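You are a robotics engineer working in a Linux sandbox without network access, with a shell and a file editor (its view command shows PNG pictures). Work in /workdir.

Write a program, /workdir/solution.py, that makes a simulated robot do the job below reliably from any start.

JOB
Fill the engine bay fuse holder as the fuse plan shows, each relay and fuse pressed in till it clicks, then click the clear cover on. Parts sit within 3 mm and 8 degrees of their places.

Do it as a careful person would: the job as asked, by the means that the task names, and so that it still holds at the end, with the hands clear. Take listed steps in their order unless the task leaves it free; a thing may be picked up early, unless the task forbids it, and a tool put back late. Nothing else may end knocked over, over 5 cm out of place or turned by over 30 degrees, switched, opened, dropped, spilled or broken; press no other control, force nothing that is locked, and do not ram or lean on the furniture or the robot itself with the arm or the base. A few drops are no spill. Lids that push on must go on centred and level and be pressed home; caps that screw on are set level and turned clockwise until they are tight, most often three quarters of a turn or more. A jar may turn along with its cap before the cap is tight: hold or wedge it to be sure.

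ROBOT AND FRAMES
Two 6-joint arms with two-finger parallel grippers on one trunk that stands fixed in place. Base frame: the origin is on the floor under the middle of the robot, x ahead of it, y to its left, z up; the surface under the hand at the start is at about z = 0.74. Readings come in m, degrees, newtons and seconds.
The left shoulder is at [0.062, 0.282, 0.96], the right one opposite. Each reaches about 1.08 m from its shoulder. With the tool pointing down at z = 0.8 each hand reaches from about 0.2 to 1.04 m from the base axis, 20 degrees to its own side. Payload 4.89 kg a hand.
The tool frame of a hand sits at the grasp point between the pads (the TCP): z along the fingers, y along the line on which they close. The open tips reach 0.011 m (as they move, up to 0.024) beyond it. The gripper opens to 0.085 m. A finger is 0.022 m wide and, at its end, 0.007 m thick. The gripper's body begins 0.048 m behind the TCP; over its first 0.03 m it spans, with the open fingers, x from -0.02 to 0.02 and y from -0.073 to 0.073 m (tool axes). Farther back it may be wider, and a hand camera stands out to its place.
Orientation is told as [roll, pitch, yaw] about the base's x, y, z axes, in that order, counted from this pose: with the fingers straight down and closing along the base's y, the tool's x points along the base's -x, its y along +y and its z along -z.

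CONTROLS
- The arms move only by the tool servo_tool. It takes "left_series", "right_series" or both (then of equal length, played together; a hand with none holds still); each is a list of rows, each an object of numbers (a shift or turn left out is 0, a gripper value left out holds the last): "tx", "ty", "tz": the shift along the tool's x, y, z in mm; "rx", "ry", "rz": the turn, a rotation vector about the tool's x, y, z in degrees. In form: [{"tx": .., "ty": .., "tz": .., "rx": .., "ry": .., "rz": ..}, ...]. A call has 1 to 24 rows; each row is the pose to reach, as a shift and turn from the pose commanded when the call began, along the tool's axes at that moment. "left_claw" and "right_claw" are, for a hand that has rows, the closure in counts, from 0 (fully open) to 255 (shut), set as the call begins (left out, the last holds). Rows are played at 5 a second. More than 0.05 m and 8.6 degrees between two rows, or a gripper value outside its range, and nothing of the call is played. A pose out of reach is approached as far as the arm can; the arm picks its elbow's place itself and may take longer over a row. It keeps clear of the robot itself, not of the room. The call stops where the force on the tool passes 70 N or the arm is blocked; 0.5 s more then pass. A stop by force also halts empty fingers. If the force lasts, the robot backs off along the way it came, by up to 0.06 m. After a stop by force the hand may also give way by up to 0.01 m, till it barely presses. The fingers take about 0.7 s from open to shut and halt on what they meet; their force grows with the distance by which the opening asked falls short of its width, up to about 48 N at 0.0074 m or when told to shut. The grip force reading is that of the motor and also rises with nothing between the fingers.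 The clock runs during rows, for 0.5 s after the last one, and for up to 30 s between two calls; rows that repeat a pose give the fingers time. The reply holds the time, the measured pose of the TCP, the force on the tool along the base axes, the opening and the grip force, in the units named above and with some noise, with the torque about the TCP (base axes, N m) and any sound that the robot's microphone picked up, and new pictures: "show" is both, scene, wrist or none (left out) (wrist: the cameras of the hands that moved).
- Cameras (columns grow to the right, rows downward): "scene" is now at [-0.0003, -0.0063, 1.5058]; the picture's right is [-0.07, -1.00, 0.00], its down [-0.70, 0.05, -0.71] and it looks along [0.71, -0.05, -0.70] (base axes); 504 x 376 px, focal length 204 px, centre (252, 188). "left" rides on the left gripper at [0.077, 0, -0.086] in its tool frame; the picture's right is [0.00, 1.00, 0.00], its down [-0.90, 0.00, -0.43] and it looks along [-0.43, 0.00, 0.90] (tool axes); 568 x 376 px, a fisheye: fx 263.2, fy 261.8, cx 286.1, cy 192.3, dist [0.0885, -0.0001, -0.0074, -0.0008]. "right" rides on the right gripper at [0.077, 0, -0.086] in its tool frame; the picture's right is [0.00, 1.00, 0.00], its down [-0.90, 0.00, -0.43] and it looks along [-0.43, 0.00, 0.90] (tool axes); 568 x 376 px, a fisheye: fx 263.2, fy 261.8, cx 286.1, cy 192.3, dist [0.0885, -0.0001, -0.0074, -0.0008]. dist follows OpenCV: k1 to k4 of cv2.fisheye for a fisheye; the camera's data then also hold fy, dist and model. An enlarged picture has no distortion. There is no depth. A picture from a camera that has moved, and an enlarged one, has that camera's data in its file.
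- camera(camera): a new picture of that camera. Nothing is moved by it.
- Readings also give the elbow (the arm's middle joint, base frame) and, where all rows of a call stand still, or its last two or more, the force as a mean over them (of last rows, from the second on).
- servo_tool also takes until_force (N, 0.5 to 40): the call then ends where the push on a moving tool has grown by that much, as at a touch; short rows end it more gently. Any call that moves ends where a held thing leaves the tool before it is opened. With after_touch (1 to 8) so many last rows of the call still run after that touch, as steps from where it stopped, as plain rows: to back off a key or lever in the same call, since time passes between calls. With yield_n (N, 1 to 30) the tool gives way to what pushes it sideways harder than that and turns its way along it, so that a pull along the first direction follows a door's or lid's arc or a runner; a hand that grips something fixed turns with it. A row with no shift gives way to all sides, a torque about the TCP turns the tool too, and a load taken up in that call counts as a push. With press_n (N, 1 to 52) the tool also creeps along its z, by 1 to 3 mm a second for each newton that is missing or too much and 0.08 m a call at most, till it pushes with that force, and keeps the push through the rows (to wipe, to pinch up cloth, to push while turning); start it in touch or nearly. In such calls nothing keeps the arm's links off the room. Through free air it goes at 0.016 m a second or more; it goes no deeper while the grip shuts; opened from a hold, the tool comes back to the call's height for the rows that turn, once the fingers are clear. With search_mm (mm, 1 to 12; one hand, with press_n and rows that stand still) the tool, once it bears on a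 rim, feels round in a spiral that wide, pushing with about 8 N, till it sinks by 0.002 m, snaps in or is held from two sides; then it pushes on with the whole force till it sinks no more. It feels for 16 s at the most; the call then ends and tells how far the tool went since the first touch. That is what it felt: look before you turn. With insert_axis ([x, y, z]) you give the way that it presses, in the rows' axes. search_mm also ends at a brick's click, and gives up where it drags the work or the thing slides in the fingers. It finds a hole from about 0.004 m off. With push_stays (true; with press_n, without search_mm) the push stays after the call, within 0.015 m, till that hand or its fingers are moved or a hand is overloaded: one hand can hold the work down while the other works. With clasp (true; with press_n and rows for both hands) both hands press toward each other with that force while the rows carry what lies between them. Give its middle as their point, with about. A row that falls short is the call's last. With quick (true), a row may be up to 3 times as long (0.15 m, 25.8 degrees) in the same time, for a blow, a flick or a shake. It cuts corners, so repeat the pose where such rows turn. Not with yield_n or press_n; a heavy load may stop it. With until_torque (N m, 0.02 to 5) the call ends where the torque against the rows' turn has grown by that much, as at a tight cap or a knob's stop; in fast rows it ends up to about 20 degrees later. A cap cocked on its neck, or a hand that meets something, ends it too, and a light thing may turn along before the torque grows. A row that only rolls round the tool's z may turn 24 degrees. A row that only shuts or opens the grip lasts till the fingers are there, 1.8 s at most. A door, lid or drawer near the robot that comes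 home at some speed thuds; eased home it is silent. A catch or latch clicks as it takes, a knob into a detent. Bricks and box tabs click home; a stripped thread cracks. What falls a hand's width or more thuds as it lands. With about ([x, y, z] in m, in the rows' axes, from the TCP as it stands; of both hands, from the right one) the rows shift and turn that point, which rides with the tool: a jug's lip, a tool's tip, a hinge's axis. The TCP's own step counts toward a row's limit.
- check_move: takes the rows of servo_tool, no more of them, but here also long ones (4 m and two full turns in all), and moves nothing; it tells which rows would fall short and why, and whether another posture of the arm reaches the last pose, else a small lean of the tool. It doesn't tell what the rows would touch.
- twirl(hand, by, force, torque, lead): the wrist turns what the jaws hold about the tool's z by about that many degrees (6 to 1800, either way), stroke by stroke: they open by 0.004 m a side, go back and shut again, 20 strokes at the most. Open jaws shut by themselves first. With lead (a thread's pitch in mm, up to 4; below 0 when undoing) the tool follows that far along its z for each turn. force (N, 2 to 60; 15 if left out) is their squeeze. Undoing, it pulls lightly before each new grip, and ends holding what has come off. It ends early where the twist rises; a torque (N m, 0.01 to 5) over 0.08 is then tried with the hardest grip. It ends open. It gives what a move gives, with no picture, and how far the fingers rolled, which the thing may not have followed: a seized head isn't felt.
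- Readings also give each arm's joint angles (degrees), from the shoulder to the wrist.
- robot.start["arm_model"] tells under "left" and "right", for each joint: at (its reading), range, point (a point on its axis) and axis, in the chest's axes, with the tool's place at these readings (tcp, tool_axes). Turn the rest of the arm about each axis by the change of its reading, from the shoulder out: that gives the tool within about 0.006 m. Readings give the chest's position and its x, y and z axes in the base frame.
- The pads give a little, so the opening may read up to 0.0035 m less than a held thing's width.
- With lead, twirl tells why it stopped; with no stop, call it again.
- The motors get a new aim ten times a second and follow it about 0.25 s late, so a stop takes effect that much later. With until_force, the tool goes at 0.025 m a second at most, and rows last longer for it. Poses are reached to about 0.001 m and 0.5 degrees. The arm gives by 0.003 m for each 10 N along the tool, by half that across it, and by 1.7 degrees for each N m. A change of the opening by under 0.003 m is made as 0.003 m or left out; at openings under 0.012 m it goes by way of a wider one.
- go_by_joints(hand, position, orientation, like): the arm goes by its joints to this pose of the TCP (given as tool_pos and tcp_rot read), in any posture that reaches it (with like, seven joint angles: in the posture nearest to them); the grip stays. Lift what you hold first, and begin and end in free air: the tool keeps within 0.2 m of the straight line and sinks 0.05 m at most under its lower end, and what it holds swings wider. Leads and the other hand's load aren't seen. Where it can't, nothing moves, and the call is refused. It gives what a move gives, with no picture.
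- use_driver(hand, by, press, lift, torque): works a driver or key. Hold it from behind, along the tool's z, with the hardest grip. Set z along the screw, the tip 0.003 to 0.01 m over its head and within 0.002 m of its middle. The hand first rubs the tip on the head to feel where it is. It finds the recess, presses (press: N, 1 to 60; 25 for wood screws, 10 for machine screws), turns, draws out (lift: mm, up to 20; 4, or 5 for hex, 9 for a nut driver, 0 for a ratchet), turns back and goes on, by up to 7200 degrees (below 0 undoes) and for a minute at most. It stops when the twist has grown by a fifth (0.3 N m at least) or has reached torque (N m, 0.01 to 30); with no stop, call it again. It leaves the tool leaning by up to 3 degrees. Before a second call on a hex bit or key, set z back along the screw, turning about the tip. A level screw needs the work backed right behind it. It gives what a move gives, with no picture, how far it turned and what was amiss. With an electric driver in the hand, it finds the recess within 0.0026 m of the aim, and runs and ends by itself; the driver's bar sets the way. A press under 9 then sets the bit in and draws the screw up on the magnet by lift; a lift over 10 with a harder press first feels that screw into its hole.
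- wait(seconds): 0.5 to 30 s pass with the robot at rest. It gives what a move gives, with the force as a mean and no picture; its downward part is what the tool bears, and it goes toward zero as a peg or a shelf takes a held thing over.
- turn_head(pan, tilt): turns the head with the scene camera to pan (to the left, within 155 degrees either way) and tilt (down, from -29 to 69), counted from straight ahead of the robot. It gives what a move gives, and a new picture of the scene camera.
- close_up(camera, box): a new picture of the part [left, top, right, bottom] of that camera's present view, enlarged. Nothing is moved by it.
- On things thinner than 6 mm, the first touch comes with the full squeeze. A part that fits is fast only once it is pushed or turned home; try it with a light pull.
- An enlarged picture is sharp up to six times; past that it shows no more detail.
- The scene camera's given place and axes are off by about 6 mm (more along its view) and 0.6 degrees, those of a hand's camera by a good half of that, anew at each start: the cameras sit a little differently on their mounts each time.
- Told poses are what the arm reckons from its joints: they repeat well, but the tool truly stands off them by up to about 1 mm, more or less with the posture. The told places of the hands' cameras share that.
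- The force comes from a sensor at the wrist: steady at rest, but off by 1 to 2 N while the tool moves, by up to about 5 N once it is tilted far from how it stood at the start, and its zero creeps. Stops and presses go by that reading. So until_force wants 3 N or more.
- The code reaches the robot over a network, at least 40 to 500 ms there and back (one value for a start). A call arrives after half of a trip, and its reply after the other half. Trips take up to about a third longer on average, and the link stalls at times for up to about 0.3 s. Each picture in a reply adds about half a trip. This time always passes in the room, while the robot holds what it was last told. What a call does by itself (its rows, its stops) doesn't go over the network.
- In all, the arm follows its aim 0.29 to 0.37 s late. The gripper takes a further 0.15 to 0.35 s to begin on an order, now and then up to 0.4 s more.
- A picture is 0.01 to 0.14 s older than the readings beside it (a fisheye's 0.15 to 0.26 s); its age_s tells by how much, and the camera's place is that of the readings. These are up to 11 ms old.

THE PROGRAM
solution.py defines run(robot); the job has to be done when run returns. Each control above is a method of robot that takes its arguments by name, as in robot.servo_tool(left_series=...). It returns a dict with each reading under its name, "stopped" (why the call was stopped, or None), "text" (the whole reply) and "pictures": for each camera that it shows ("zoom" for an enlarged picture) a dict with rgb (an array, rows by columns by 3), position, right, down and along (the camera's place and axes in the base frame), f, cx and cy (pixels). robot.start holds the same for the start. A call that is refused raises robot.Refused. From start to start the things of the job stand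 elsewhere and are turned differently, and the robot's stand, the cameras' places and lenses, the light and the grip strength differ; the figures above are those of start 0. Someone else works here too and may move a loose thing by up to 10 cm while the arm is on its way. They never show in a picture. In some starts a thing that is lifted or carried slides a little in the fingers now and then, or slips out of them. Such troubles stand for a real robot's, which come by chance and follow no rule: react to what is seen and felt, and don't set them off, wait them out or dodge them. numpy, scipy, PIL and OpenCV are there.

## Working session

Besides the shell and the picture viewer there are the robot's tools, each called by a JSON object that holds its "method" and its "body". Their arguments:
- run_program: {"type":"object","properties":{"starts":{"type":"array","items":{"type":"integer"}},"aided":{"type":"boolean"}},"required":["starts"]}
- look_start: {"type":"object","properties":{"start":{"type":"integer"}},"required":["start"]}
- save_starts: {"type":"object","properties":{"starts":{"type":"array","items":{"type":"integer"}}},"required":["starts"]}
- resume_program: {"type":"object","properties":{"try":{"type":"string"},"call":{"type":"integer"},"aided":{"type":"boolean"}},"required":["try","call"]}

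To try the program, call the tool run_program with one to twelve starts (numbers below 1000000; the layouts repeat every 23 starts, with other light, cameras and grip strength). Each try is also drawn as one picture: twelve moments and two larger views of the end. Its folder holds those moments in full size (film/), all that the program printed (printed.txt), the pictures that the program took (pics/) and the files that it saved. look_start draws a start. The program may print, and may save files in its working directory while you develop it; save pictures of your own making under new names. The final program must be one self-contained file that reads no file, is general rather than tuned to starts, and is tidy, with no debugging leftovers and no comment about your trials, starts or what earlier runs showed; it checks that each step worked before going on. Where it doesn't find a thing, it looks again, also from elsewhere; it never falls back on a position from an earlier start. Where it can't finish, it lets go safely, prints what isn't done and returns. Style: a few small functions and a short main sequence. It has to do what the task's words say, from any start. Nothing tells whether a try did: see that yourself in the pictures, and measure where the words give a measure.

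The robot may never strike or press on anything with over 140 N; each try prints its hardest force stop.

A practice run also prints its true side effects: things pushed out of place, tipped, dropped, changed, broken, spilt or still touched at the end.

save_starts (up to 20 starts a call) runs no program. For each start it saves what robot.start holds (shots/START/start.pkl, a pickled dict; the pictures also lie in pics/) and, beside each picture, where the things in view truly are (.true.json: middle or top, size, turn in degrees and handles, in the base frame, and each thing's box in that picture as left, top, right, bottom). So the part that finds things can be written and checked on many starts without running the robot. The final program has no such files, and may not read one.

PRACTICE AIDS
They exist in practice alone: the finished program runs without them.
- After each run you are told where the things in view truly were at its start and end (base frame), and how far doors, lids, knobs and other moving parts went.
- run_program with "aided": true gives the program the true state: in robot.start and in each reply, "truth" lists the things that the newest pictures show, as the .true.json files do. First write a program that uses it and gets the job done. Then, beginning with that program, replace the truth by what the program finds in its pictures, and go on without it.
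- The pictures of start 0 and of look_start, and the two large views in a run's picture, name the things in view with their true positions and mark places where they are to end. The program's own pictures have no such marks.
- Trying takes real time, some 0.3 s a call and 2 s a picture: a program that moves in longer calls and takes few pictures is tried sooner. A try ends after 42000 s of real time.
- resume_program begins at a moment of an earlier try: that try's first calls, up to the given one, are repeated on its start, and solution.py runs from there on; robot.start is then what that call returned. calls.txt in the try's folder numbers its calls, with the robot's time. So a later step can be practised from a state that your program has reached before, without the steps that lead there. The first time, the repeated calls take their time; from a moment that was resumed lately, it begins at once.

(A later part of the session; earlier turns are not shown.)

View /workdir/pics/m.png

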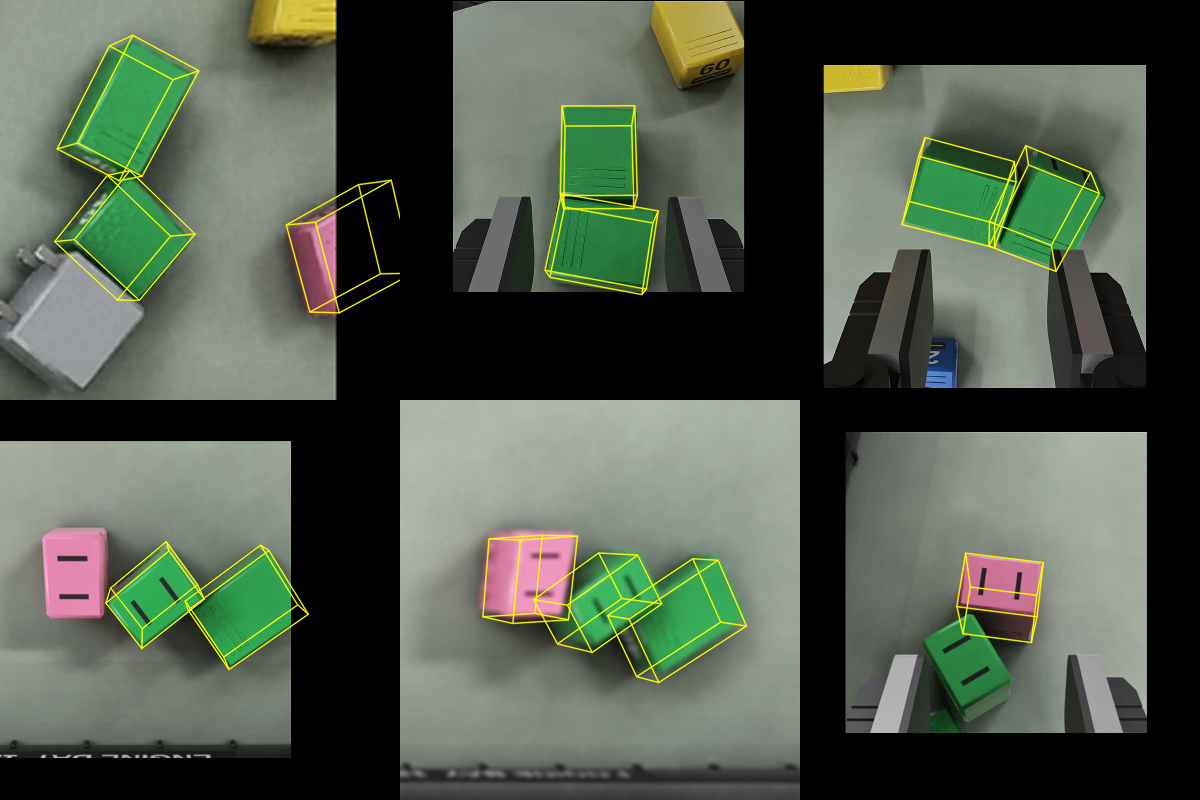

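```bash
cd /workdir && cat build.sh && wc -l src/*.py && cat src/a_geom.py src/b_arm.py
```

```text
cd /workdir; cat src/[a-w]_*.py $(for f in "$@"; do echo src/$f.py; done) > solution.py; python -m py_compile solution.py; python -m pyflakes solution.py 2>/dev/null | head
  164 src/a_geom.py
  127 src/b_arm.py
  128 src/c_holder.py
   83 src/d_bench.py
  261 src/e_see.py
  151 src/f_plan.py
  250 src/g_work.py
   57 src/h_main.py
   82 src/x_aided.py
   32 src/x_collect.py
  100 src/x_log.py
   28 src/y_collect.py
   31 src/y_drop.py
   19 src/y_slip.py
 1513 total
"""Fill the engine bay fuse holder as its plan shows, then click the cover on.

Every part is brought upright on the table by one or two regrips, taken across its
thickness, and pressed into its socket until it clicks. Poses are 4 x 4 matrices in
the base frame; lengths are in metres and angles in degrees.
"""
import functools
import itertools
from collections import Counter
from dataclasses import dataclass, replace

import cv2
import numpy as np
from scipy.ndimage import binary_fill_holes
from scipy.optimize import differential_evolution, least_squares, minimize
from scipy.spatial.transform import Rotation

TABLE = 0.74
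UP = np.array([0.0, 0.0, 1.0])
FLIP = np.diag([-1.0, 1.0, -1.0, 1.0])
CORNERS = np.array(list(itertools.product((-1, 1), repeat=3)))


# ---------------------------------------------------------------- geometry

def frame(p=(0, 0, 0), yaw=0, pitch=0, roll=0):
    (cr, cp, cy), (sr, sp, sy) = (f(np.radians([roll, pitch, yaw])) for f in (np.cos, np.sin))
    return np.array([[cy * cp, cy * sp * sr - sy * cr, cy * sp * cr + sy * sr, p[0]],
                     [sy * cp, sy * sp * sr + cy * cr, sy * sp * cr - cy * sr, p[1]],
                     [-sp, cp * sr, cp * cr, p[2]],
                     [0, 0, 0, 1.0]])


def inverse(pose):
    return np.linalg.inv(pose)


def apply(pose, points):
    return np.asarray(points) @ pose[:3, :3].T + pose[:3, 3]


def raised(pose, height):
    return frame((0, 0, height)) @ pose


def heading(vector):
    return np.degrees(np.arctan2(vector[1], vector[0]))


def distance(a, b):
    return np.linalg.norm(a[:3, 3] - b[:3, 3])


def angle(a, b):
    return np.degrees(np.arccos(np.clip((np.sum(a[:3, :3] * b[:3, :3]) - 1) / 2, -1, 1)))


def nudge(v):
    """The small pose change given by a shift and a rotation vector in radians."""
    pose = frame(v[:3])
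    pose[:3, :3] = Rotation.from_rotvec(v[3:]).as_matrix()
    return pose


def box(x, y, z):
    """A box from its ranges, as the matrix that maps the cube of side 2 onto it."""
    ranges = np.array([x, y, z], float)
    return frame(ranges.mean(1)) @ np.diag([*np.abs(ranges[:, 1] - ranges[:, 0]) / 2, 1])


def clearance(these, those, enough=0.02):
    """The least gap between two sets of boxes by separating axes, up to `enough`."""
    a, b = np.reshape(these, (-1, 4, 4)), np.reshape(those, (-1, 4, 4))
    reach = [np.abs(s[:, :3, :3]).sum(2) for s in (a, b)]
    apart = np.abs(a[:, None, :3, 3] - b[None, :, :3, 3]) - reach[0][:, None] - reach[1][None]
    i, j = np.nonzero(apart.max(2) < enough)
    if not len(i):
        return enough
    ea, eb = a[i, :3, :3].transpose(0, 2, 1), b[j, :3, :3].transpose(0, 2, 1)
    edges = np.concatenate([ea, eb], 1)
    axes = np.concatenate([edges, np.cross(ea[:, :, None], eb[:, None]).reshape(-1, 9, 3)], 1)
    axes /= np.linalg.norm(axes, axis=2, keepdims=True) + 1e-12
    gap = np.abs(np.einsum("nij,nj->ni", axes, a[i, :3, 3] - b[j, :3, 3]))
    gap -= np.abs(axes @ edges.transpose(0, 2, 1)).sum(2)
    return min(enough, gap.max(1).min())


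# ---------------------------------------------------------------- pictures

class View:
    """A pinhole picture and the pose of its camera."""

    def __init__(self, picture, mount=np.eye(4)):
        self.rgb = np.asarray(picture["rgb"], np.float32)
        self.f, self.centre = picture["f"], np.array([picture["cx"], picture["cy"]]) - 0.5
        axes = np.stack([picture[k] for k in ("right", "down", "along")], 1)
        self.told = frame(picture["position"])
        self.told[:3, :3] = Rotation.from_matrix(axes).as_matrix()
        self.pose = self.told @ mount

    def pixels(self):
        return np.moveaxis(np.indices(self.rgb.shape[:2])[::-1], 0, -1)

    def project(self, points):
        local = (np.asarray(points) - self.pose[:3, 3]) @ self.pose[:3, :3]
        return self.centre + self.f * local[..., :2] / np.maximum(local[..., 2:], 1e-3)

    def on_level(self, pixels, z):
        """Where the rays through these pixels meet the height z."""
        xy = (np.asarray(pixels) - self.centre) / self.f
        rays = np.concatenate([xy, np.ones_like(xy[..., :1])], -1) @ self.pose[:3, :3].T
        return self.pose[:3, 3] + rays * ((z - self.pose[2, 3]) / rays[..., 2])[..., None]

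    def covered(self, boxes):
        """The pixels that show any of these boxes."""
        mask = np.zeros(self.rgb.shape[:2], np.uint8)
        for solid in boxes:
            cv2.fillConvexPoly(mask, cv2.convexHull(self.project(apply(solid, CORNERS)).round().astype(np.int32)), 1)
        return mask > 0

    def sample(self, image, points):
        """The values of an image of this view at points in space."""
        return sample(image, self.project(points))

    def scale(self, point):
        """Pixels per metre at this point."""
        return self.f / ((point - self.pose[:3, 3]) @ self.pose[:3, 2])


def sample(image, pixels):
    where = pixels.reshape(-1, pixels.shape[-2], 2).astype(np.float32)
    values = cv2.remap(image.astype(np.float32, copy=False), where, None, cv2.INTER_LINEAR, borderValue=(np.nan,) * 4)
    return values.reshape(pixels.shape[:-1] + image.shape[2:])


def search(score, centre, span, step, yaws):
    """The place near `centre` and the yaw with the best score(places, yaw), as a pose, and that score."""
    xs, ys = (np.arange(-s, s + step / 2, step) for s in span)
    places = centre + np.array([(x, y, 0) for x in xs for y in ys])
    scores = np.array([score(places, yaw) for yaw in yaws])
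    turn, place = np.unravel_index(scores.argmax(), scores.shape)

    def moved(v):
        return places[place] + [v[0] * step, v[1] * step, 0], yaws[turn] + (yaws[1] - yaws[0]) * v[2]

    best = minimize(lambda v: -score(*moved(v)), np.zeros(3), method="Nelder-Mead",
                    options=dict(initial_simplex=np.vstack([np.zeros(3), np.eye(3) / 2]), xatol=0.03, fatol=1))
    return frame(*moved(best.x)), -best.fun


def zoom(robot, camera, wide, points, mount=np.eye(4)):
    """An enlarged view of the points; `wide` is the camera's present whole picture."""
    local = apply(inverse(View(wide, mount).pose), points)
    off_axis = np.linalg.norm(local[:, :2], axis=1, keepdims=True) + 1e-9
    spread = off_axis / np.maximum(local[:, 2:], 1e-3)
    if "dist" in wide:
        theta = np.arctan2(off_axis, local[:, 2:])
        spread = theta * (1 + sum(k * theta ** (2 * i + 2) for i, k in enumerate(wide["dist"])))
    pixels = [wide["cx"], wide["cy"]] + wide["f"] * spread * local[:, :2] / off_axis
    size = np.array(wide["rgb"].shape[1::-1])
    low, high = np.clip(pixels.min(0), 0, size - 40), np.clip(pixels.max(0), 40, size)
    reply = robot.close_up(camera=camera, box=[int(v) for v in (*low, *high)])
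    return View(reply["pictures"]["zoom"], mount)


# ---------------------------------------------------------------- the arms

FINGER, OPEN = 0.011, 0.085
SHOULDER = np.array([0.06, 0.42, 0.96])
UPPER_ARM, FOREARM, WRIST_OFFSET, WRIST_LINK, HAND_LENGTH = 0.425, 0.392, 0.134, 0.1, 0.242
STRETCH_LIMIT, TWIST_LIMIT = 0.814, 176
CAMERA = np.array([0.077, 0.0, -0.086])


def tool_pose(p, yaw=0, pitch=0, roll=0):
    return frame(p, yaw, pitch, roll) @ FLIP


def tip_length(gap):
    """How far the fingers reach beyond the TCP at this opening."""
    return np.interp(gap, [0.02, 0.035, 0.052, 0.085], [0.024, 0.0232, 0.0205, 0.011])


@functools.cache
def hand_boxes(gap):
    """The gripper's body, its plug, the camera and the fingers at this opening, in the tool frame."""
    tip = tip_length(gap)
    boxes = [box((-0.02, 0.02), (-0.073, 0.073), (-0.1, -0.048)),
             box((-0.04, 0.04), (-0.04, 0.04), (-0.2, -0.092)),
             box((-0.06, -0.035), (-0.015, 0.015), (-0.125, -0.083)),
             frame(CAMERA, pitch=-25.5) @ box((-0.018, 0.018), (-0.018, 0.018), (-0.03, 0.006))]
    for side in (-1, 1):
        for half, thick, start, end in ((FINGER, 0.007, 0, 0.007), (FINGER, 0.014, 0.006, 0.036),
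                                        (0.015, 0.027, 0.035, 0.055), (0.02, 0.038, 0.053, 0.075)):
            boxes.append(box((-half, half), (side * gap / 2, side * (gap / 2 + thick)), (tip - end, tip - start)))
    return np.array(boxes)


class Blocked(Exception):
    """A move could not be planned or was stopped."""


class Arm:
    def __init__(self, robot, name):
        self.robot, self.name = robot, name
        self.side = 1 if name == "left" else -1
        self.shoulder = SHOULDER * [1, self.side, 1]
        self.home = tool_pose((0.45, self.side * 0.55, 1.02))
        self.wide = robot.start["pictures"][name]
        self.mount, self.holder = np.eye(4), None
        self.read(robot.start)
        self.aim = self.pose
        self.lens = inverse(self.pose) @ View(self.wide).told

    def read(self, reply):
        roll, pitch, yaw = reply[self.name + "_tcp_rot"]
        self.pose = tool_pose(reply[self.name + "_tool_pos"], yaw, pitch, roll)
        self.gap = reply[self.name + "_finger_gap"]
        self.force = np.array(reply[self.name + "_force"])
        return reply

    def posture(self, poses):
        """For tool poses: the stretch of the arm, the last joint's angle, the arm's azimuth and both wrist joints."""
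        along = poses[..., :3, 2]
        wrist = poses[..., :3, 3] - HAND_LENGTH * along
        out = wrist - self.shoulder
        radius = np.maximum(np.hypot(out[..., 0], out[..., 1]), 0.2)
        azimuth = np.arctan2(out[..., 1], out[..., 0]) + self.side * np.arcsin(WRIST_OFFSET / radius)
        across = np.stack([-np.sin(azimuth), np.cos(azimuth), 0 * azimuth], -1)
        link = np.cross(along, across)
        link /= np.linalg.norm(link, axis=-1, keepdims=True)
        inner = wrist - WRIST_LINK * link
        stretch = np.linalg.norm(inner + self.side * WRIST_OFFSET * across - self.shoulder, axis=-1)
        twist = np.degrees(np.arctan2(-np.sum(link * poses[..., :3, 1], -1), -np.sum(link * poses[..., :3, 0], -1)))
        return stretch, twist, np.degrees(azimuth), np.stack([wrist, inner], -2)

    def reaches(self, poses, spare=0.005):
        """Are all these tool poses within reach, with some to spare?"""
        stretch, twist, _, joints = self.posture(np.asarray(poses))
        return bool(np.all((stretch < STRETCH_LIMIT - spare) & (stretch > 0.32 + spare) & (np.abs(twist) < TWIST_LIMIT - 1000 * spare))
                    and joints[..., 2].min() > TABLE + 0.1 + 2 * spare)

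    def drawn_in(self, pose):
        """The pose, brought nearer to the shoulder if the arm is too short for it."""
        while self.posture(pose)[0] > STRETCH_LIMIT - 0.002:
            pose = frame(apply(frame(yaw=self.posture(pose)[2]), (-0.003, 0, 0))) @ pose
        return pose

    def through(self, stops, *steps):
        return [pose for start, end in zip(stops, stops[1:]) for pose in self.line(start, end, *steps)]

    def line(self, start, end, step=0.04, turn=8):
        """Poses on the straight way to `end`, turning the way that the last joint allows."""
        ends = []
        for pose in (start, end):
            roll, pitch, yaw = Rotation.from_matrix((pose @ FLIP)[:3, :3]).as_euler("xyz", degrees=True)
            _, twist, azimuth, _ = self.posture(pose)
            ends.append(np.array([*pose[:3, 3], yaw + 360 * round((azimuth + twist - yaw) / 360), pitch, roll]))
        change = ends[1] - ends[0]
        count = int(max(np.linalg.norm(change[:3]) / step, np.linalg.norm(change[3:]) / turn)) + 1
        return [tool_pose(v[:3], *v[3:]) for v in ends[0] + np.outer(np.arange(1, count + 1) / count, change)]

    def play(self, poses, gap=None, **options):
        """Send the tool through the poses, setting the opening first if one is given."""
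        if gap is not None:
            options[self.name + "_claw"] = int(np.clip((0.087 - gap) / 0.000346, 0, 255)) if gap else 255
        for first in range(0, len(poses), 24):
            chunk, rows = poses[first:first + 24], []
            for pose in chunk:
                local = inverse(self.aim) @ pose
                values = [*local[:3, 3] * 1000, *Rotation.from_matrix(local[:3, :3]).as_rotvec(degrees=True)]
                rows.append(dict(zip(("tx", "ty", "tz", "rx", "ry", "rz"), np.round(values, 3).tolist())))
            reply = self.read(self.robot.servo_tool(**{self.name + "_series": rows}, **options))
            cut_short = reply["stopped"] or "press_n" in options or distance(self.pose, chunk[-1]) > 0.02
            self.aim = self.pose if cut_short else chunk[-1]
            if cut_short:
                break
        return reply

    def go(self, poses, gap=None):
        """Play poses that should lie in free air."""
        stopped = self.play(poses, gap)["stopped"]
        if stopped or distance(self.pose, poses[-1]) > 0.02:
            raise Blocked(f"the {self.name} arm was held up: {stopped}")

    def look(self, points):
        """An enlarged view of these points from where the hand is."""
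        camera = self.pose @ self.lens
        wide = dict(self.wide, position=camera[:3, 3], right=camera[:3, 0], down=camera[:3, 1], along=camera[:3, 2])
        return zoom(self.robot, self.name, wide, points, self.mount)
```

```bash
cd /workdir && cat src/c_holder.py src/d_bench.py
```

```text
# ---------------------------------------------------------------- the holder and its plan

@dataclass(frozen=True)
class Shape:
    """What is gripped, upright in its own frame: x across its width, y across its thickness, z to its top."""
    size: tuple
    pins: float
    rim: float
    depth: float


FUSE = Shape((0.022, 0.016, 0.028), pins=0.0, rim=0.0466, depth=0.0106)
RELAY = Shape((0.028, 0.024, 0.038), pins=0.009, rim=0.053, depth=0.02)
HANDLE = Shape((0.07, 0.014, 0.016), pins=0.0, rim=0.086, depth=0.009)
SHAPES = dict(black=RELAY, grey=RELAY, orange=RELAY, red=FUSE, yellow=FUSE, green=FUSE, blue=FUSE, pink=FUSE, clear=HANDLE)
SHELL = box((-0.12, 0.12), (-0.08, 0.08), (-0.059, -0.008))
ROWS = ((0.048, RELAY), (-0.002, FUSE), (-0.046, FUSE))
PITCH, SOCKET_WALL = 0.0364, 0.0035
SOCKETS = [(np.array([x, (2.5 - column) * PITCH, shape.rim]), shape) for x, shape in ROWS for column in range(6)]
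HOLDER = np.array([box((-0.081, 0.081), (-0.126, 0.126), (0, 0.027)), box((-0.077, 0.077), (-0.122, 0.122), (0, 0.033)),
                   box((-0.016, 0.016), (-0.147, 0.147), (0, 0.014)), box((0.08, 0.116), (-0.063, -0.038), (0, 0.027)),
                   *(box((x - shape.size[1] / 2 - 0.004, x + shape.size[1] / 2 + 0.004), (-0.11, 0.11), (0, shape.rim))
                     for x, shape in ROWS)])
BENCH_X, BENCH_Y = (-0.272, 0.25), (-0.61, 0.61)
SURROUNDINGS = np.array([box((-0.29, 0.5), (-0.7, 0.7), (-0.1, 0.001)), box((0.24, 0.5), (-0.7, 0.7), (0, 0.18)),
                         box((-0.3, 0.5), (0.63, 0.9), (0, 0.12)), box((-0.3, 0.5), (-0.9, -0.63), (0, 0.12))])
CARD_LEAN = frame((0, 0, 0.006), pitch=30)
CARD = np.array([CARD_LEAN @ box((-0.006, 0.03), (-0.215, 0.215), (0, 0.305)), box((-0.014, 0.1), (-0.215, 0.215), (0, 0.012))])
CARD_CELLS = np.array([(0, (2.5 - column) * 0.063, up) for up in (0.218, 0.1365, 0.0725) for column in range(6)])


def rim_points(inset=0.0, spread=(-0.3, 0, 0.3)):
    """Points on the outer top edges of all sockets, and their outward normals, in the holder's frame."""
    points, normals = [], []
    for (centre, shape), (axis, sign), along in itertools.product(SOCKETS, ((0, -1), (0, 1), (1, -1), (1, 1)), spread):
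        outer = np.array(shape.size[1::-1]) + 2 * SOCKET_WALL
        normals.append(sign * np.eye(3)[axis])
        points.append(centre + normals[-1] * (outer[axis] / 2 - inset) + np.eye(3)[1 - axis] * along * outer[1 - axis])
    return np.array(points), np.array(normals)


def locate(view, image, marks, weights, centre, span, step, yaws):
    """The pose on the table at which the weighted marks gather the most of the image, and that score."""
    blurred = cv2.GaussianBlur(image, (0, 0), 0.4 * step * view.scale(centre))

    def score(places, yaw):
        values = view.sample(blurred, places[..., None, :] + apply(frame(yaw=yaw), marks))
        return np.nansum((values - np.nanmean(blurred)) * weights, -1) / np.abs(weights).sum()

    return search(score, centre, span, step, yaws)


def locate_body(view, centre, span):
    """Find the holder roughly, as a dark body of its size with lighter table around it."""
    xs, ys = np.linspace(-0.065, 0.065, 12), np.linspace(-0.11, 0.11, 12)
    inside = [(x, y, 0.03) for x in xs for y in (-0.115, -0.09, -0.04, 0.04, 0.09, 0.115)] + [(-0.07, y, 0.013) for y in ys]
    around = [(x, y, 0.01) for x in xs for y in (-0.142, 0.142)] + [(x, y, z) for y in ys for x, z in ((-0.095, 0), (0.09, 0.05))]
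    grey = view.rgb.mean(2)
    rim = round(0.008 * view.scale(centre))
    light = cv2.morphologyEx(grey, cv2.MORPH_OPEN, np.ones((rim, rim), np.uint8)) / np.percentile(grey, 75)
    weights = np.repeat([-1.0, 1.5], [len(inside), len(around)])
    return locate(view, np.clip(light, 0.35, 0.6), np.array(inside + around), weights, centre, span, 0.008, np.arange(-15, 16, 3))


def locate_sockets(view, guess, span, turn):
    """Find the holder near a guess by its light socket rims, with dark holes in them and dark lanes between the rows."""
    rims, _ = rim_points(0.0015)
    holes = [centre + [x, y, 0] for centre, _ in SOCKETS for x in (-0.003, 0.003) for y in (-0.007, 0.007)]
    lanes = [(x, y, 0.044) for x in (-0.066, -0.024, 0.02) for y in np.linspace(-0.105, 0.105, 36)]
    weights = np.repeat([1.0, -1.2], [len(rims), len(holes) + len(lanes)])
    grey = view.rgb.mean(2)
    brightness = np.log(np.minimum(grey, np.percentile(grey, 90) * 0.6) + 8)
    return locate(view, brightness, np.vstack([rims, holes, lanes]), weights, guess[:3, 3], (span, span), 0.002,
                  heading(guess[:, 0]) + np.arange(-turn, turn + 1, 1.5))[0]


def cell_frames(half):
    """For each square of the plan, in the card's frame, eight points on a square of this half width around its middle."""
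    ring = half * np.array([(0, y, z) for y in (-1, 0, 1) for z in (-1, 0, 1) if y or z])
    return apply(CARD_LEAN, CARD_CELLS[:, None] + ring)


def locate_card(view, centre, span, step, yaws):
    """Find the plan card by the coloured squares of its two rows of fuses."""
    marks = np.concatenate([cell_frames(half)[6:] for half in (0.0165, 0.0255)]).reshape(-1, 3)
    vivid = np.minimum(np.ptp(view.rgb, axis=2) / (view.rgb.max(2) + 30), 0.35)
    return locate(view, vivid, marks, np.repeat([1.0, -1.0], len(marks) // 2), centre, span, step, yaws)


def rim_edges(view, holder, reach):
    """Which rim points show a clear light-to-dark edge within `reach`, and the pixels of those edges."""
    points, normals = rim_points()
    points, normals = apply(holder, points), normals @ holder[:3, :3].T
    offsets = np.linspace(-reach, reach, 31)
    probes = points[:, None] + normals[:, None] * offsets[:, None]
    grey = np.log(cv2.GaussianBlur(view.rgb.mean(2), (0, 0), 0.8) + 10)
    drop = np.nan_to_num(-np.gradient(view.sample(grey, probes), offsets * 1000, axis=1))
    best = drop.argmax(1)
    faces_away = np.sum((view.pose[:3, 3] - points) * normals, 1) < 0
    seen = np.flatnonzero(faces_away & (drop.max(1) > 0.35) & (best > 0) & (best < len(offsets) - 1))
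    return seen, view.project(probes[seen, best[seen]])


def calibrate(views, guess):
    """The camera's error on its mount and the holder's pose that best explain all views, and the misfit."""
    points, normals = rim_points()

    def unpack(v):
        return nudge(v[:6] / 1000), guess @ frame(v[6:9] / 1000, v[9] / 10)

    def misfit(v):
        mount, holder = unpack(v)
        errors = []
        for view, (seen, pixels) in zip(views, edges):
            view.pose = view.told @ mount
            found = apply(inverse(holder), view.on_level(pixels, holder[2, 3] + points[seen, 2]))
            errors.append(1000 * np.sum((found - points[seen]) * normals[seen], 1))
        return np.concatenate(errors + [v[:6] * [0.3, 0.3, 0.3, 0.15, 0.15, 0.15], v[8:9]])

    edges = [rim_edges(view, locate_sockets(view, guess, 0.012, 3), 0.0015) for view in views]
    v = np.zeros(10)
    for _ in range(4):
        v = least_squares(misfit, v, loss="soft_l1", f_scale=0.3).x
        errors = np.abs(misfit(v))
        edges = [rim_edges(view, unpack(v)[1], 0.0012) for view in views]
    per_column = sum(np.bincount(seen, minlength=len(points)) for seen, _ in edges).reshape(3, 6, -1).sum((0, 2))
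    return (*unpack(v), np.percentile(errors, 75) / 1000 if per_column.min() > 6 else np.inf)


# ---------------------------------------------------------------- what is known of the bench

@dataclass(eq=False)
class Thing:
    """A fuse, a relay or the cover, which is known by its handle; `astray` if it has fallen onto the holder."""
    colour: str
    pose: np.ndarray
    astray: bool = False

    def __str__(self):
        return f"{self.colour} " + {FUSE: "fuse", RELAY: "relay", HANDLE: "cover"}[self.shape]

    @property
    def shape(self):
        return SHAPES[self.colour]

    @property
    def solids(self):
        block = np.diag([*np.array(self.shape.size) / 2, 1])
        return np.array([block, SHELL] if self.shape is HANDLE else [block])

    def boxes(self, margin=0.0):
        grown = self.solids
        grown[:, range(3), range(3)] += margin
        return self.pose @ grown

    def resting(self, place, attitude):
        """The same thing on the table at that place, turned as `attitude` is."""
        pose = attitude.copy()
        pose[:3, 3] = 0
        pose[:3, 3] = (*place[:2], TABLE - lowest(pose @ self.solids))
        return Thing(self.colour, pose)


def lowest(boxes):
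    return np.min(boxes[..., 2, 3] - np.abs(boxes[..., 2, :3]).sum(-1))


class Bench:
    def __init__(self, robot):
        self.robot = robot
        self.arms = [Arm(robot, "left"), Arm(robot, "right")]
        self.holder = self.card = None
        self.wanted, self.seated, self.loose, self.proud, self.failed, self.reference = [], {}, [], [], [], []

    def nearest_arms(self, pose):
        return self.arms if pose[1, 3] > 0 else self.arms[::-1]

    def missing(self):
        """The colours of all that is not seated yet."""
        return [colour for index, colour in enumerate(self.wanted) if index not in self.seated]

    def lost(self):
        """The colours of all that is neither seated nor found."""
        return list((Counter(self.missing()) - Counter(thing.colour for thing in self.loose)).elements())

    def obstacles(self, but=None):
        boxes = [self.holder @ HOLDER, self.holder @ SURROUNDINGS, self.card @ CARD]
        boxes += [thing.boxes(0.001) for thing in self.seated.values()]
        boxes += [thing.boxes(0.003) for thing in self.loose if thing is not but]
        return np.concatenate(boxes)

    def seats(self, thing, holder):
        """The empty places of the plan for this thing, with its pose when it is home there."""
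        shape = thing.shape
        height = shape.rim - shape.depth + shape.size[2] / 2
        if shape is HANDLE:
            return [(len(SOCKETS), holder @ frame((0, 0, height), yaw)) for yaw in (90, -90)]
        return [(index, holder @ frame((*SOCKETS[index][0][:2], height), -90))
                for index, colour in enumerate(self.wanted) if colour == thing.colour and index not in self.seated]

    def spots(self, thing, attitude, near):
        """Ways to set the thing down on free table, those nearest to a point first."""
        grid = [apply(self.holder, (x, y, 0)) for x in (-0.22, -0.18, -0.14, -0.08) for y in np.arange(-0.4, 0.41, 0.05)]
        obstacles = np.array([b for b in self.obstacles(thing) if lowest(b) > TABLE - 0.05])
        for place in sorted(grid, key=lambda place: np.linalg.norm(place[:2] - near[:2])):
            for yaw in (-90, -60, -120, -30, -150, 0, 180, 30, 150, 60, 120, 90):
                there = thing.resting(place, frame(yaw=yaw) @ attitude)
                edge = min(apply(inverse(self.holder) @ b, CORNERS)[:, 0].min() for b in there.boxes())
                if edge > BENCH_X[0] + 0.03 and clearance(there.boxes(), obstacles, 0.035) >= 0.035:
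                    yield there
```

```bash
cd /workdir && cat src/e_see.py
```

```text
# ---------------------------------------------------------------- finding the loose things

HUES = {"red": (1.36, 0.06), "orange": (0.52, -0.95), "yellow": (0.16, -1.21),
        "green": (-0.97, -0.55), "blue": (-0.6, 0.67), "pink": (0.56, 0.34)}
EDGES = np.array([[np.roll((t, a, b), axis) for t in np.linspace(-0.75, 0.75, 7)]
                  for axis in range(3) for a in (-1, 1) for b in (-1, 1)])
FAINT_EDGE_BONUS, LEAST_SCORE = 0.12, 0.78
ATTITUDES = (frame(roll=90), frame(), frame(pitch=90), frame(roll=180))


def tones(rgb):
    """Red over green, blue over green and brightness, all as logarithms."""
    log = np.log(rgb + 8)
    return np.stack([log[..., 0] - log[..., 1], log[..., 2] - log[..., 1], log.mean(-1)], -1)


def against_table(view, table):
    """The picture's tones less those of the bare table, which is fitted as a smooth background."""
    tone = tones(cv2.GaussianBlur(view.rgb, (0, 0), 1.0))
    v, u = np.indices(table.shape) / len(table) - 0.5
    terms = np.stack([u * 0 + 1, u, v, u * u, u * v, v * v], -1)
    samples, basis = tone[::5, ::5][table[::5, ::5]], terms[::5, ::5][table[::5, ::5]]
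    fitted = np.zeros((6, 3))
    fitted[0] = np.median(samples[samples[:, 2] >= np.median(samples[:, 2])], 0)
    for limit in (1.5, 1, 1):
        bare = np.all(np.abs(samples - basis @ fitted) <= limit * np.array([0.04, 0.04, 0.18]), 1)
        damping = np.diag([0, 1, 1, 3, 3, 3]) * 0.002 * bare.sum()
        fitted = np.linalg.lstsq(basis[bare].T @ basis[bare] + damping, basis[bare].T @ samples[bare], rcond=None)[0]
    return tone - terms @ fitted


def colour_masks(tone):
    """For each colour, the masks in which a thing of it may show; a black relay that glares is partly grey."""
    chroma, brightness = tone[..., :2], tone[..., 2]
    hues = np.array(list(HUES.values()))
    strength = np.linalg.norm(hues, axis=1)
    along = chroma @ (hues.T / strength)
    masks = {name: [(along.argmax(-1) == i) & (along[..., i] > 0.33 * strength[i])] for i, name in enumerate(HUES)}
    dull = np.linalg.norm(chroma - [0.04, 0.08], axis=-1) < 0.16
    black = dull & (brightness < -0.6 - 4 * np.maximum(0, 0.08 - chroma.sum(-1)))
    grey = dull & (brightness > -0.6) & (chroma @ [0.3, 1] > 0.055)
    handle = dull & (brightness < -0.5) & (chroma[..., 0] > 0)
    return dict(masks, black=[black, black | grey], grey=[grey, black | grey], clear=[handle])


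def patches(view, mask, width):
    """The filled mask of each patch that could be a part this wide."""
    scale = view.scale(view.on_level(view.centre, TABLE + 0.02))
    small, large = (cv2.getStructuringElement(cv2.MORPH_ELLIPSE, (2 * round(r * scale) + 1,) * 2) for r in (0.0015, 0.28 * width))
    solid = binary_fill_holes(cv2.morphologyEx(mask.astype(np.uint8), cv2.MORPH_CLOSE, small)).astype(np.uint8)
    count, labels, stats, middles = cv2.connectedComponentsWithStats(cv2.morphologyEx(solid, cv2.MORPH_OPEN, large))
    areas = [stats[i, 4] / view.scale(view.on_level(middles[i], TABLE + 0.02)) ** 2 for i in range(count)]
    return [labels == i for i in range(1, count) if 1.5e-4 < areas[i] < 4e-3 and mask[labels == i].mean() > 0.55]


def body(shape, inset=0.0002):
    x, y, z = np.array(shape.size) / 2 - inset
    return box((-x, x), (-y, y), (shape.pins - z, z))


def visible_edges(view, solid):
    """Points along the box's edges that face the camera, their outward normals in the picture,
    their weights, and whether they lie on its silhouette."""
    eye = apply(inverse(solid), view.pose[:3, 3])
    faces = (EDGES[:, 0] + EDGES[:, -1]) / 2 * eye > 1
    points = apply(solid, EDGES[faces.any(1)])
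    pixels = view.project(points)
    normals = (pixels[:, -1] - pixels[:, 0]) @ [[0, 1], [-1, 0]]
    length = np.linalg.norm(normals, axis=1) + 1e-6
    normals *= (np.sign(np.sum(normals * (pixels[:, 0] - view.project(solid[:3, 3])), 1)) / length)[:, None]
    on_top = points[..., 2].min(1) > solid[2, 3]
    return points, normals[:, None], length * np.where(on_top, 1, 0.5), faces[faces.any(1)].sum(1) == 1


def match(view, tone, patch, solid, span, step, yaws):
    """Slide and turn a box till its edges lie on steps of tone and it holds the patch; gives the pose and its score."""
    scale, centre = view.scale(solid[:3, 3]), solid[:3, 3]
    tone, patch = cv2.GaussianBlur(tone * [2.5, 2.5, 1], (0, 0), 0.3 * step * scale).astype(np.float32), patch.astype(np.float32)
    across = max(0.7 * step * scale, 1.0)

    def score(places, yaw):
        turned = frame(centre, yaw) @ frame(-centre) @ solid
        points, normals, weights, rim = visible_edges(view, turned)
        pixels = view.project(points + (places - centre)[..., None, None, :])
        steps = np.nan_to_num(sample(tone, pixels + across * normals) - sample(tone, pixels - across * normals))
        contrast = np.linalg.norm(steps.mean(-2), axis=-1)
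        inside, outside = (np.nan_to_num(sample(patch, pixels + side * scale * normals)).mean(-1) for side in (-0.003, 0.003))
        return (contrast / (contrast + 0.2) + rim * (0.3 * inside - 0.6 * outside)) @ weights / weights.sum()

    pose, best = search(score, centre, (span, span), step, yaws)
    return pose @ frame(-centre), best


def label_cue(view, tone, pose, shape):
    """Above zero if the top end shows print, the more so if that reads upright; below zero if it shows none."""
    width, thickness, height = shape.size
    eye = apply(inverse(pose), view.pose[:3, 3]) - [0, 0, height / 2]
    facing = eye[2] / np.linalg.norm(eye)
    grid = [[(x * width, y * thickness, height / 2) for x in np.linspace(-0.26, 0.26, 21)] for y in np.linspace(0.38, -0.38, 12)]
    brightness = view.sample(tone[..., 2], apply(pose, grid))
    if facing < 0.05 or np.isnan(brightness).any():
        return 0
    printed = np.clip(brightness[:, 5:-5].std(1).mean() / 0.025 - 1.5, -1, 1)
    upper, lower = brightness.std(1).reshape(2, -1).mean(1)
    return min(1, facing * view.scale(pose[:3, 3]) / 600) * printed + 0.3 * (facing > 0.6) * np.sign(upper - lower)


def pin_cue(view, tone, pose, shape):
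    """From 0 to 1: how clearly two thin blades stick out of the bottom end of a lying relay."""
    if not shape.pins or abs(pose[2, 2]) > 0.5:
        return 0
    side = np.cross(pose[:3, 2], UP)
    points = np.array([[[apply(pose, (0, 0, z)) + s * side + level * UP for s in np.arange(-28, 29) / 2000]
                        for z in (-0.016, -0.017, -0.018)] for level in (-0.0085, 0.0085)])
    seen = view.sample(np.where(view.covered([pose @ body(shape, -0.0018)]), np.nan, tone[..., 2]), points)
    ridge = np.abs(np.nan_to_num(seen[..., 5:-5] - (seen[..., :-10] + seen[..., 10:]) / 2).mean(1))
    return np.clip(min(ridge[:, :13].max(), ridge[:, -13:].max()) / 0.05 - 0.5, 0, 1)


def shade(view, tone, thing):
    """Black or grey, by a relay's top face, which may glare, and the darkest face that is in view."""
    solid = thing.pose @ body(thing.shape)
    eye, sight = apply(inverse(solid), view.pose[:3, 3]), view.pose[:3, 3] - solid[:3, 3]
    facing = np.abs(sight @ thing.pose[:3, :3]) / np.linalg.norm(sight)
    grid = list(itertools.product(np.linspace(-0.6, 0.6, 5), repeat=2))
    faces = np.array([np.median(view.sample(tone[..., 2], apply(solid, [np.roll((np.sign(eye[axis]), *p), axis) for p in grid])))
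                      for axis in range(3)])
    return "black" if 2 * faces[np.abs(thing.pose[2, :3]).argmax()] + faces[facing > 0.3].min() < -1.3 else "grey"


def rough_pose(view, tone, patch, thing):
    """The thing's pose after moving it under the patch and trying all ways to turn it, and its score."""
    centre = (thing.pose @ body(thing.shape))[:3, 3] + 0.002 * UP
    pose = frame(view.on_level(np.argwhere(patch).mean(0)[::-1], centre[2]) - centre) @ thing.pose
    change, score = match(view, tone, patch, pose @ body(thing.shape), 0.006, 0.002, np.arange(0, 180, 10))
    return change @ pose, score


def identify_cover(view, tone, patch):
    """The cover whose handle is this patch, fitted by the edges of its shell, and its score."""
    pose, handle = rough_pose(view, tone, patch, Thing("clear", None).resting((0, 0), frame()))
    change, shell = match(view, tone, 0 * patch, pose @ SHELL, 0.002, 0.001, np.arange(-3, 4))
    return Thing("clear", change @ pose), handle + shell / 2


def identify(view, tone, patch, colour, known):
    """The part of this colour that best explains the patch, and its score; `known` things settle ties."""
    shape, found = SHAPES[colour], []
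    if shape is HANDLE:
        return identify_cover(view, tone, patch)
    for attitude in ATTITUDES:
        rough, _ = rough_pose(view, tone, patch, Thing(colour, None).resting((0, 0), attitude))
        for quarter in (0, 90) if shape is RELAY else (0,):
            centre = (rough @ body(shape))[:3, 3]
            pose = frame(centre, quarter) @ frame(-centre) @ rough
            change, score = match(view, tone, patch, pose @ body(shape), 0.0008, 0.0008, (-3, 0, 3))
            for flip in (frame(), frame(yaw=180), frame(pitch=180), frame(roll=180)):
                variant = change @ pose @ frame(UP * shape.pins / 2) @ flip @ frame(-UP * shape.pins / 2)
                if abs(variant[2, 3] - pose[2, 3]) < 0.001:
                    cues = label_cue(view, tone, variant, shape) + pin_cue(view, tone, variant, shape)
                    cues += 0.2 * variant[2, 1] - 0.2 * abs(variant[2, 0])
                    familiar = any(distance(k.pose, variant) < 0.008 and angle(k.pose, variant) < 20 for k in known)
                    found.append((score + 0.1 * (cues + 0.3 * familiar), variant))
    score, pose = max(found, key=lambda pair: pair[0])
    if colour in HUES:
        return Thing(colour, pose), score
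    return Thing(shade(view, tone, Thing(colour, pose)), pose), score + FAINT_EDGE_BONUS


def explain(view, tone, patch, colour, known):
    """What the patch may be: one thing or, where that leaves much of it over, two or three that touch."""
    found = [identify(view, tone, patch, colour, known)]
    if colour in HUES and (patch & ~view.covered(found[0][0].boxes(0.002))).sum() > 0.25 * patch.sum():
        pixels = np.argwhere(patch).astype(np.float32)
        for count in (2, 3):
            groups = np.full(patch.shape, -1)
            groups[patch] = cv2.kmeans(pixels, count, None, (cv2.TERM_CRITERIA_MAX_ITER, 20, 0), 2, cv2.KMEANS_PP_CENTERS)[1][:, 0]
            found += [identify(view, tone, groups == group, colour, known) for group in range(count)]
    return found


def sightings(bench, arm, view, colours, known=()):
    """The things of these colours that lie free on the table in this view, each with its score."""
    x, y, _ = np.moveaxis(apply(inverse(bench.holder), view.on_level(view.pixels(), TABLE + 0.012)), -1, 0)
    around = (x > BENCH_X[0] - 0.015) & (x < BENCH_X[1] + 0.015) & (np.abs(y) < BENCH_Y[1])
    around &= ~view.covered([*bench.card @ CARD, *(thing.boxes(0.002)[0] for thing in bench.seated.values())])
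    bare = around & (x > BENCH_X[0]) & ~view.covered([*bench.holder @ HOLDER, *arm.pose @ hand_boxes(round(arm.gap, 3))[4:]])
    tone = against_table(view, bare)
    masks = colour_masks(tone)
    found = [pair for colour in colours for mask in masks[colour]
             for patch in patches(view, mask & (around if colour in HUES else bare), SHAPES[colour].size[1])
             for pair in explain(view, tone, patch, colour, known)]
    return [(thing, score) for thing, score in found if thing.colour in colours and score > LEAST_SCORE
            and not overlap(thing, bench.holder @ HOLDER) and clearance(thing.boxes(-0.005)[0], bench.holder @ SURROUNDINGS) > 0]


def overlap(thing, boxes):
    return clearance(thing.boxes(-0.005), boxes) <= 0


def best_of(found, needed):
    """The best sightings that do not overlap, no more of a colour than are needed."""
    things = []
    for thing, _ in sorted(found, key=lambda pair: -pair[1]):
        taken = sum(other.colour == thing.colour for other in things)
        if taken < needed.count(thing.colour) and not any(overlap(thing, other.boxes()) for other in things):
            things.append(thing)
    return things


def evidence(view, before, colour):
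    """For each pixel: above zero where something of this colour has come since `before`, below zero where not."""
    now, then = (tones(cv2.GaussianBlur(v.rgb, (0, 0), 1.0)) for v in (view, before))
    ground = view.on_level(view.pixels(), TABLE + 0.04)
    known = ~view.blank & (before.sample(before.blank, ground) == 0)
    change = np.nan_to_num(now - before.sample(then, ground))
    change -= np.median(change[known], 0)
    brighter = change[..., 2]
    if colour == "black":
        soft = cv2.GaussianBlur(brighter, (0, 0), 0.004 * view.scale(view.on_level(view.centre, TABLE)))
        return known * (((np.abs(brighter - soft) > 0.15) | (brighter > 0.25)) - 0.2)
    mask = colour_masks(change)[colour][0] if colour in HUES else brighter > 0.25 if colour == "grey" else brighter < -0.08
    return known * (mask - 0.35)


def find_stray(bench, views, colour):
    """The thing of this colour that has fallen onto the holder, as the box that best fills what has changed, or None."""
    shape = SHAPES[colour]
    solid, span, tilt, attitudes = (SHELL, 0.09, 35, [frame()] * 2) if shape is HANDLE else (body(shape), 0.012, 60, ATTITUDES[:3])
    maps = [evidence(view, before, colour) for view, before in zip(views, bench.reference)]
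    grid = apply(bench.holder, np.mgrid[-0.09:0.09:46j, -0.14:0.14:71j, 0.04:0.088:13j].T)
    votes = sum(view.sample(cv2.GaussianBlur(m, (0, 0), 0.5 * span * view.scale(bench.holder[:3, 3])), grid) for view, m in zip(views, maps))
    middle = grid.reshape(-1, 3)[np.nan_to_num(votes, nan=-9).argmax()]

    def placed(v, attitude):
        return frame(middle + v[:3], *v[3:]) @ attitude @ frame(-solid[:3, 3])

    def misfit(v, attitude):
        return -sum(m[view.covered([placed(v, attitude) @ solid])].sum() for view, m in zip(views, maps))

    bounds = [(-span, span)] * 3 + [(-90, 90), (-tilt, tilt), (-tilt, tilt)]
    fits = [(differential_evolution(misfit, bounds, (attitude,), popsize=10, maxiter=80, tol=0.003, polish=False, seed=seed), attitude)
            for seed, attitude in enumerate(attitudes)]
    best, attitude = min(fits, key=lambda fit: fit[0].fun)
    pose = placed(best.x, attitude)
    filled = -best.fun / sum(view.covered([pose @ solid]).sum() for view in views)
    return Thing(colour, pose, astray=True) if filled > 0.15 else None


def read_plan(view, card):
    """The colour of each square of the plan, judged against the white paper around it."""
    tone = tones(view.rgb)
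    square, paper = (np.median(view.sample(tone, apply(card, cell_frames(half))), 1) for half in (0.0165, 0.0255))
    wanted = []
    for (_, shape), (*chroma, brightness) in zip(SOCKETS, square - np.median(paper, 0)):
        hues = [name for name in HUES if SHAPES[name] is shape]
        vivid = max(hues, key=lambda name: np.dot(chroma, HUES[name]) / np.linalg.norm(HUES[name]))
        wanted.append(vivid if np.linalg.norm(chroma) > 0.18 else "black" if brightness < -0.75 else "grey")
    return wanted
```

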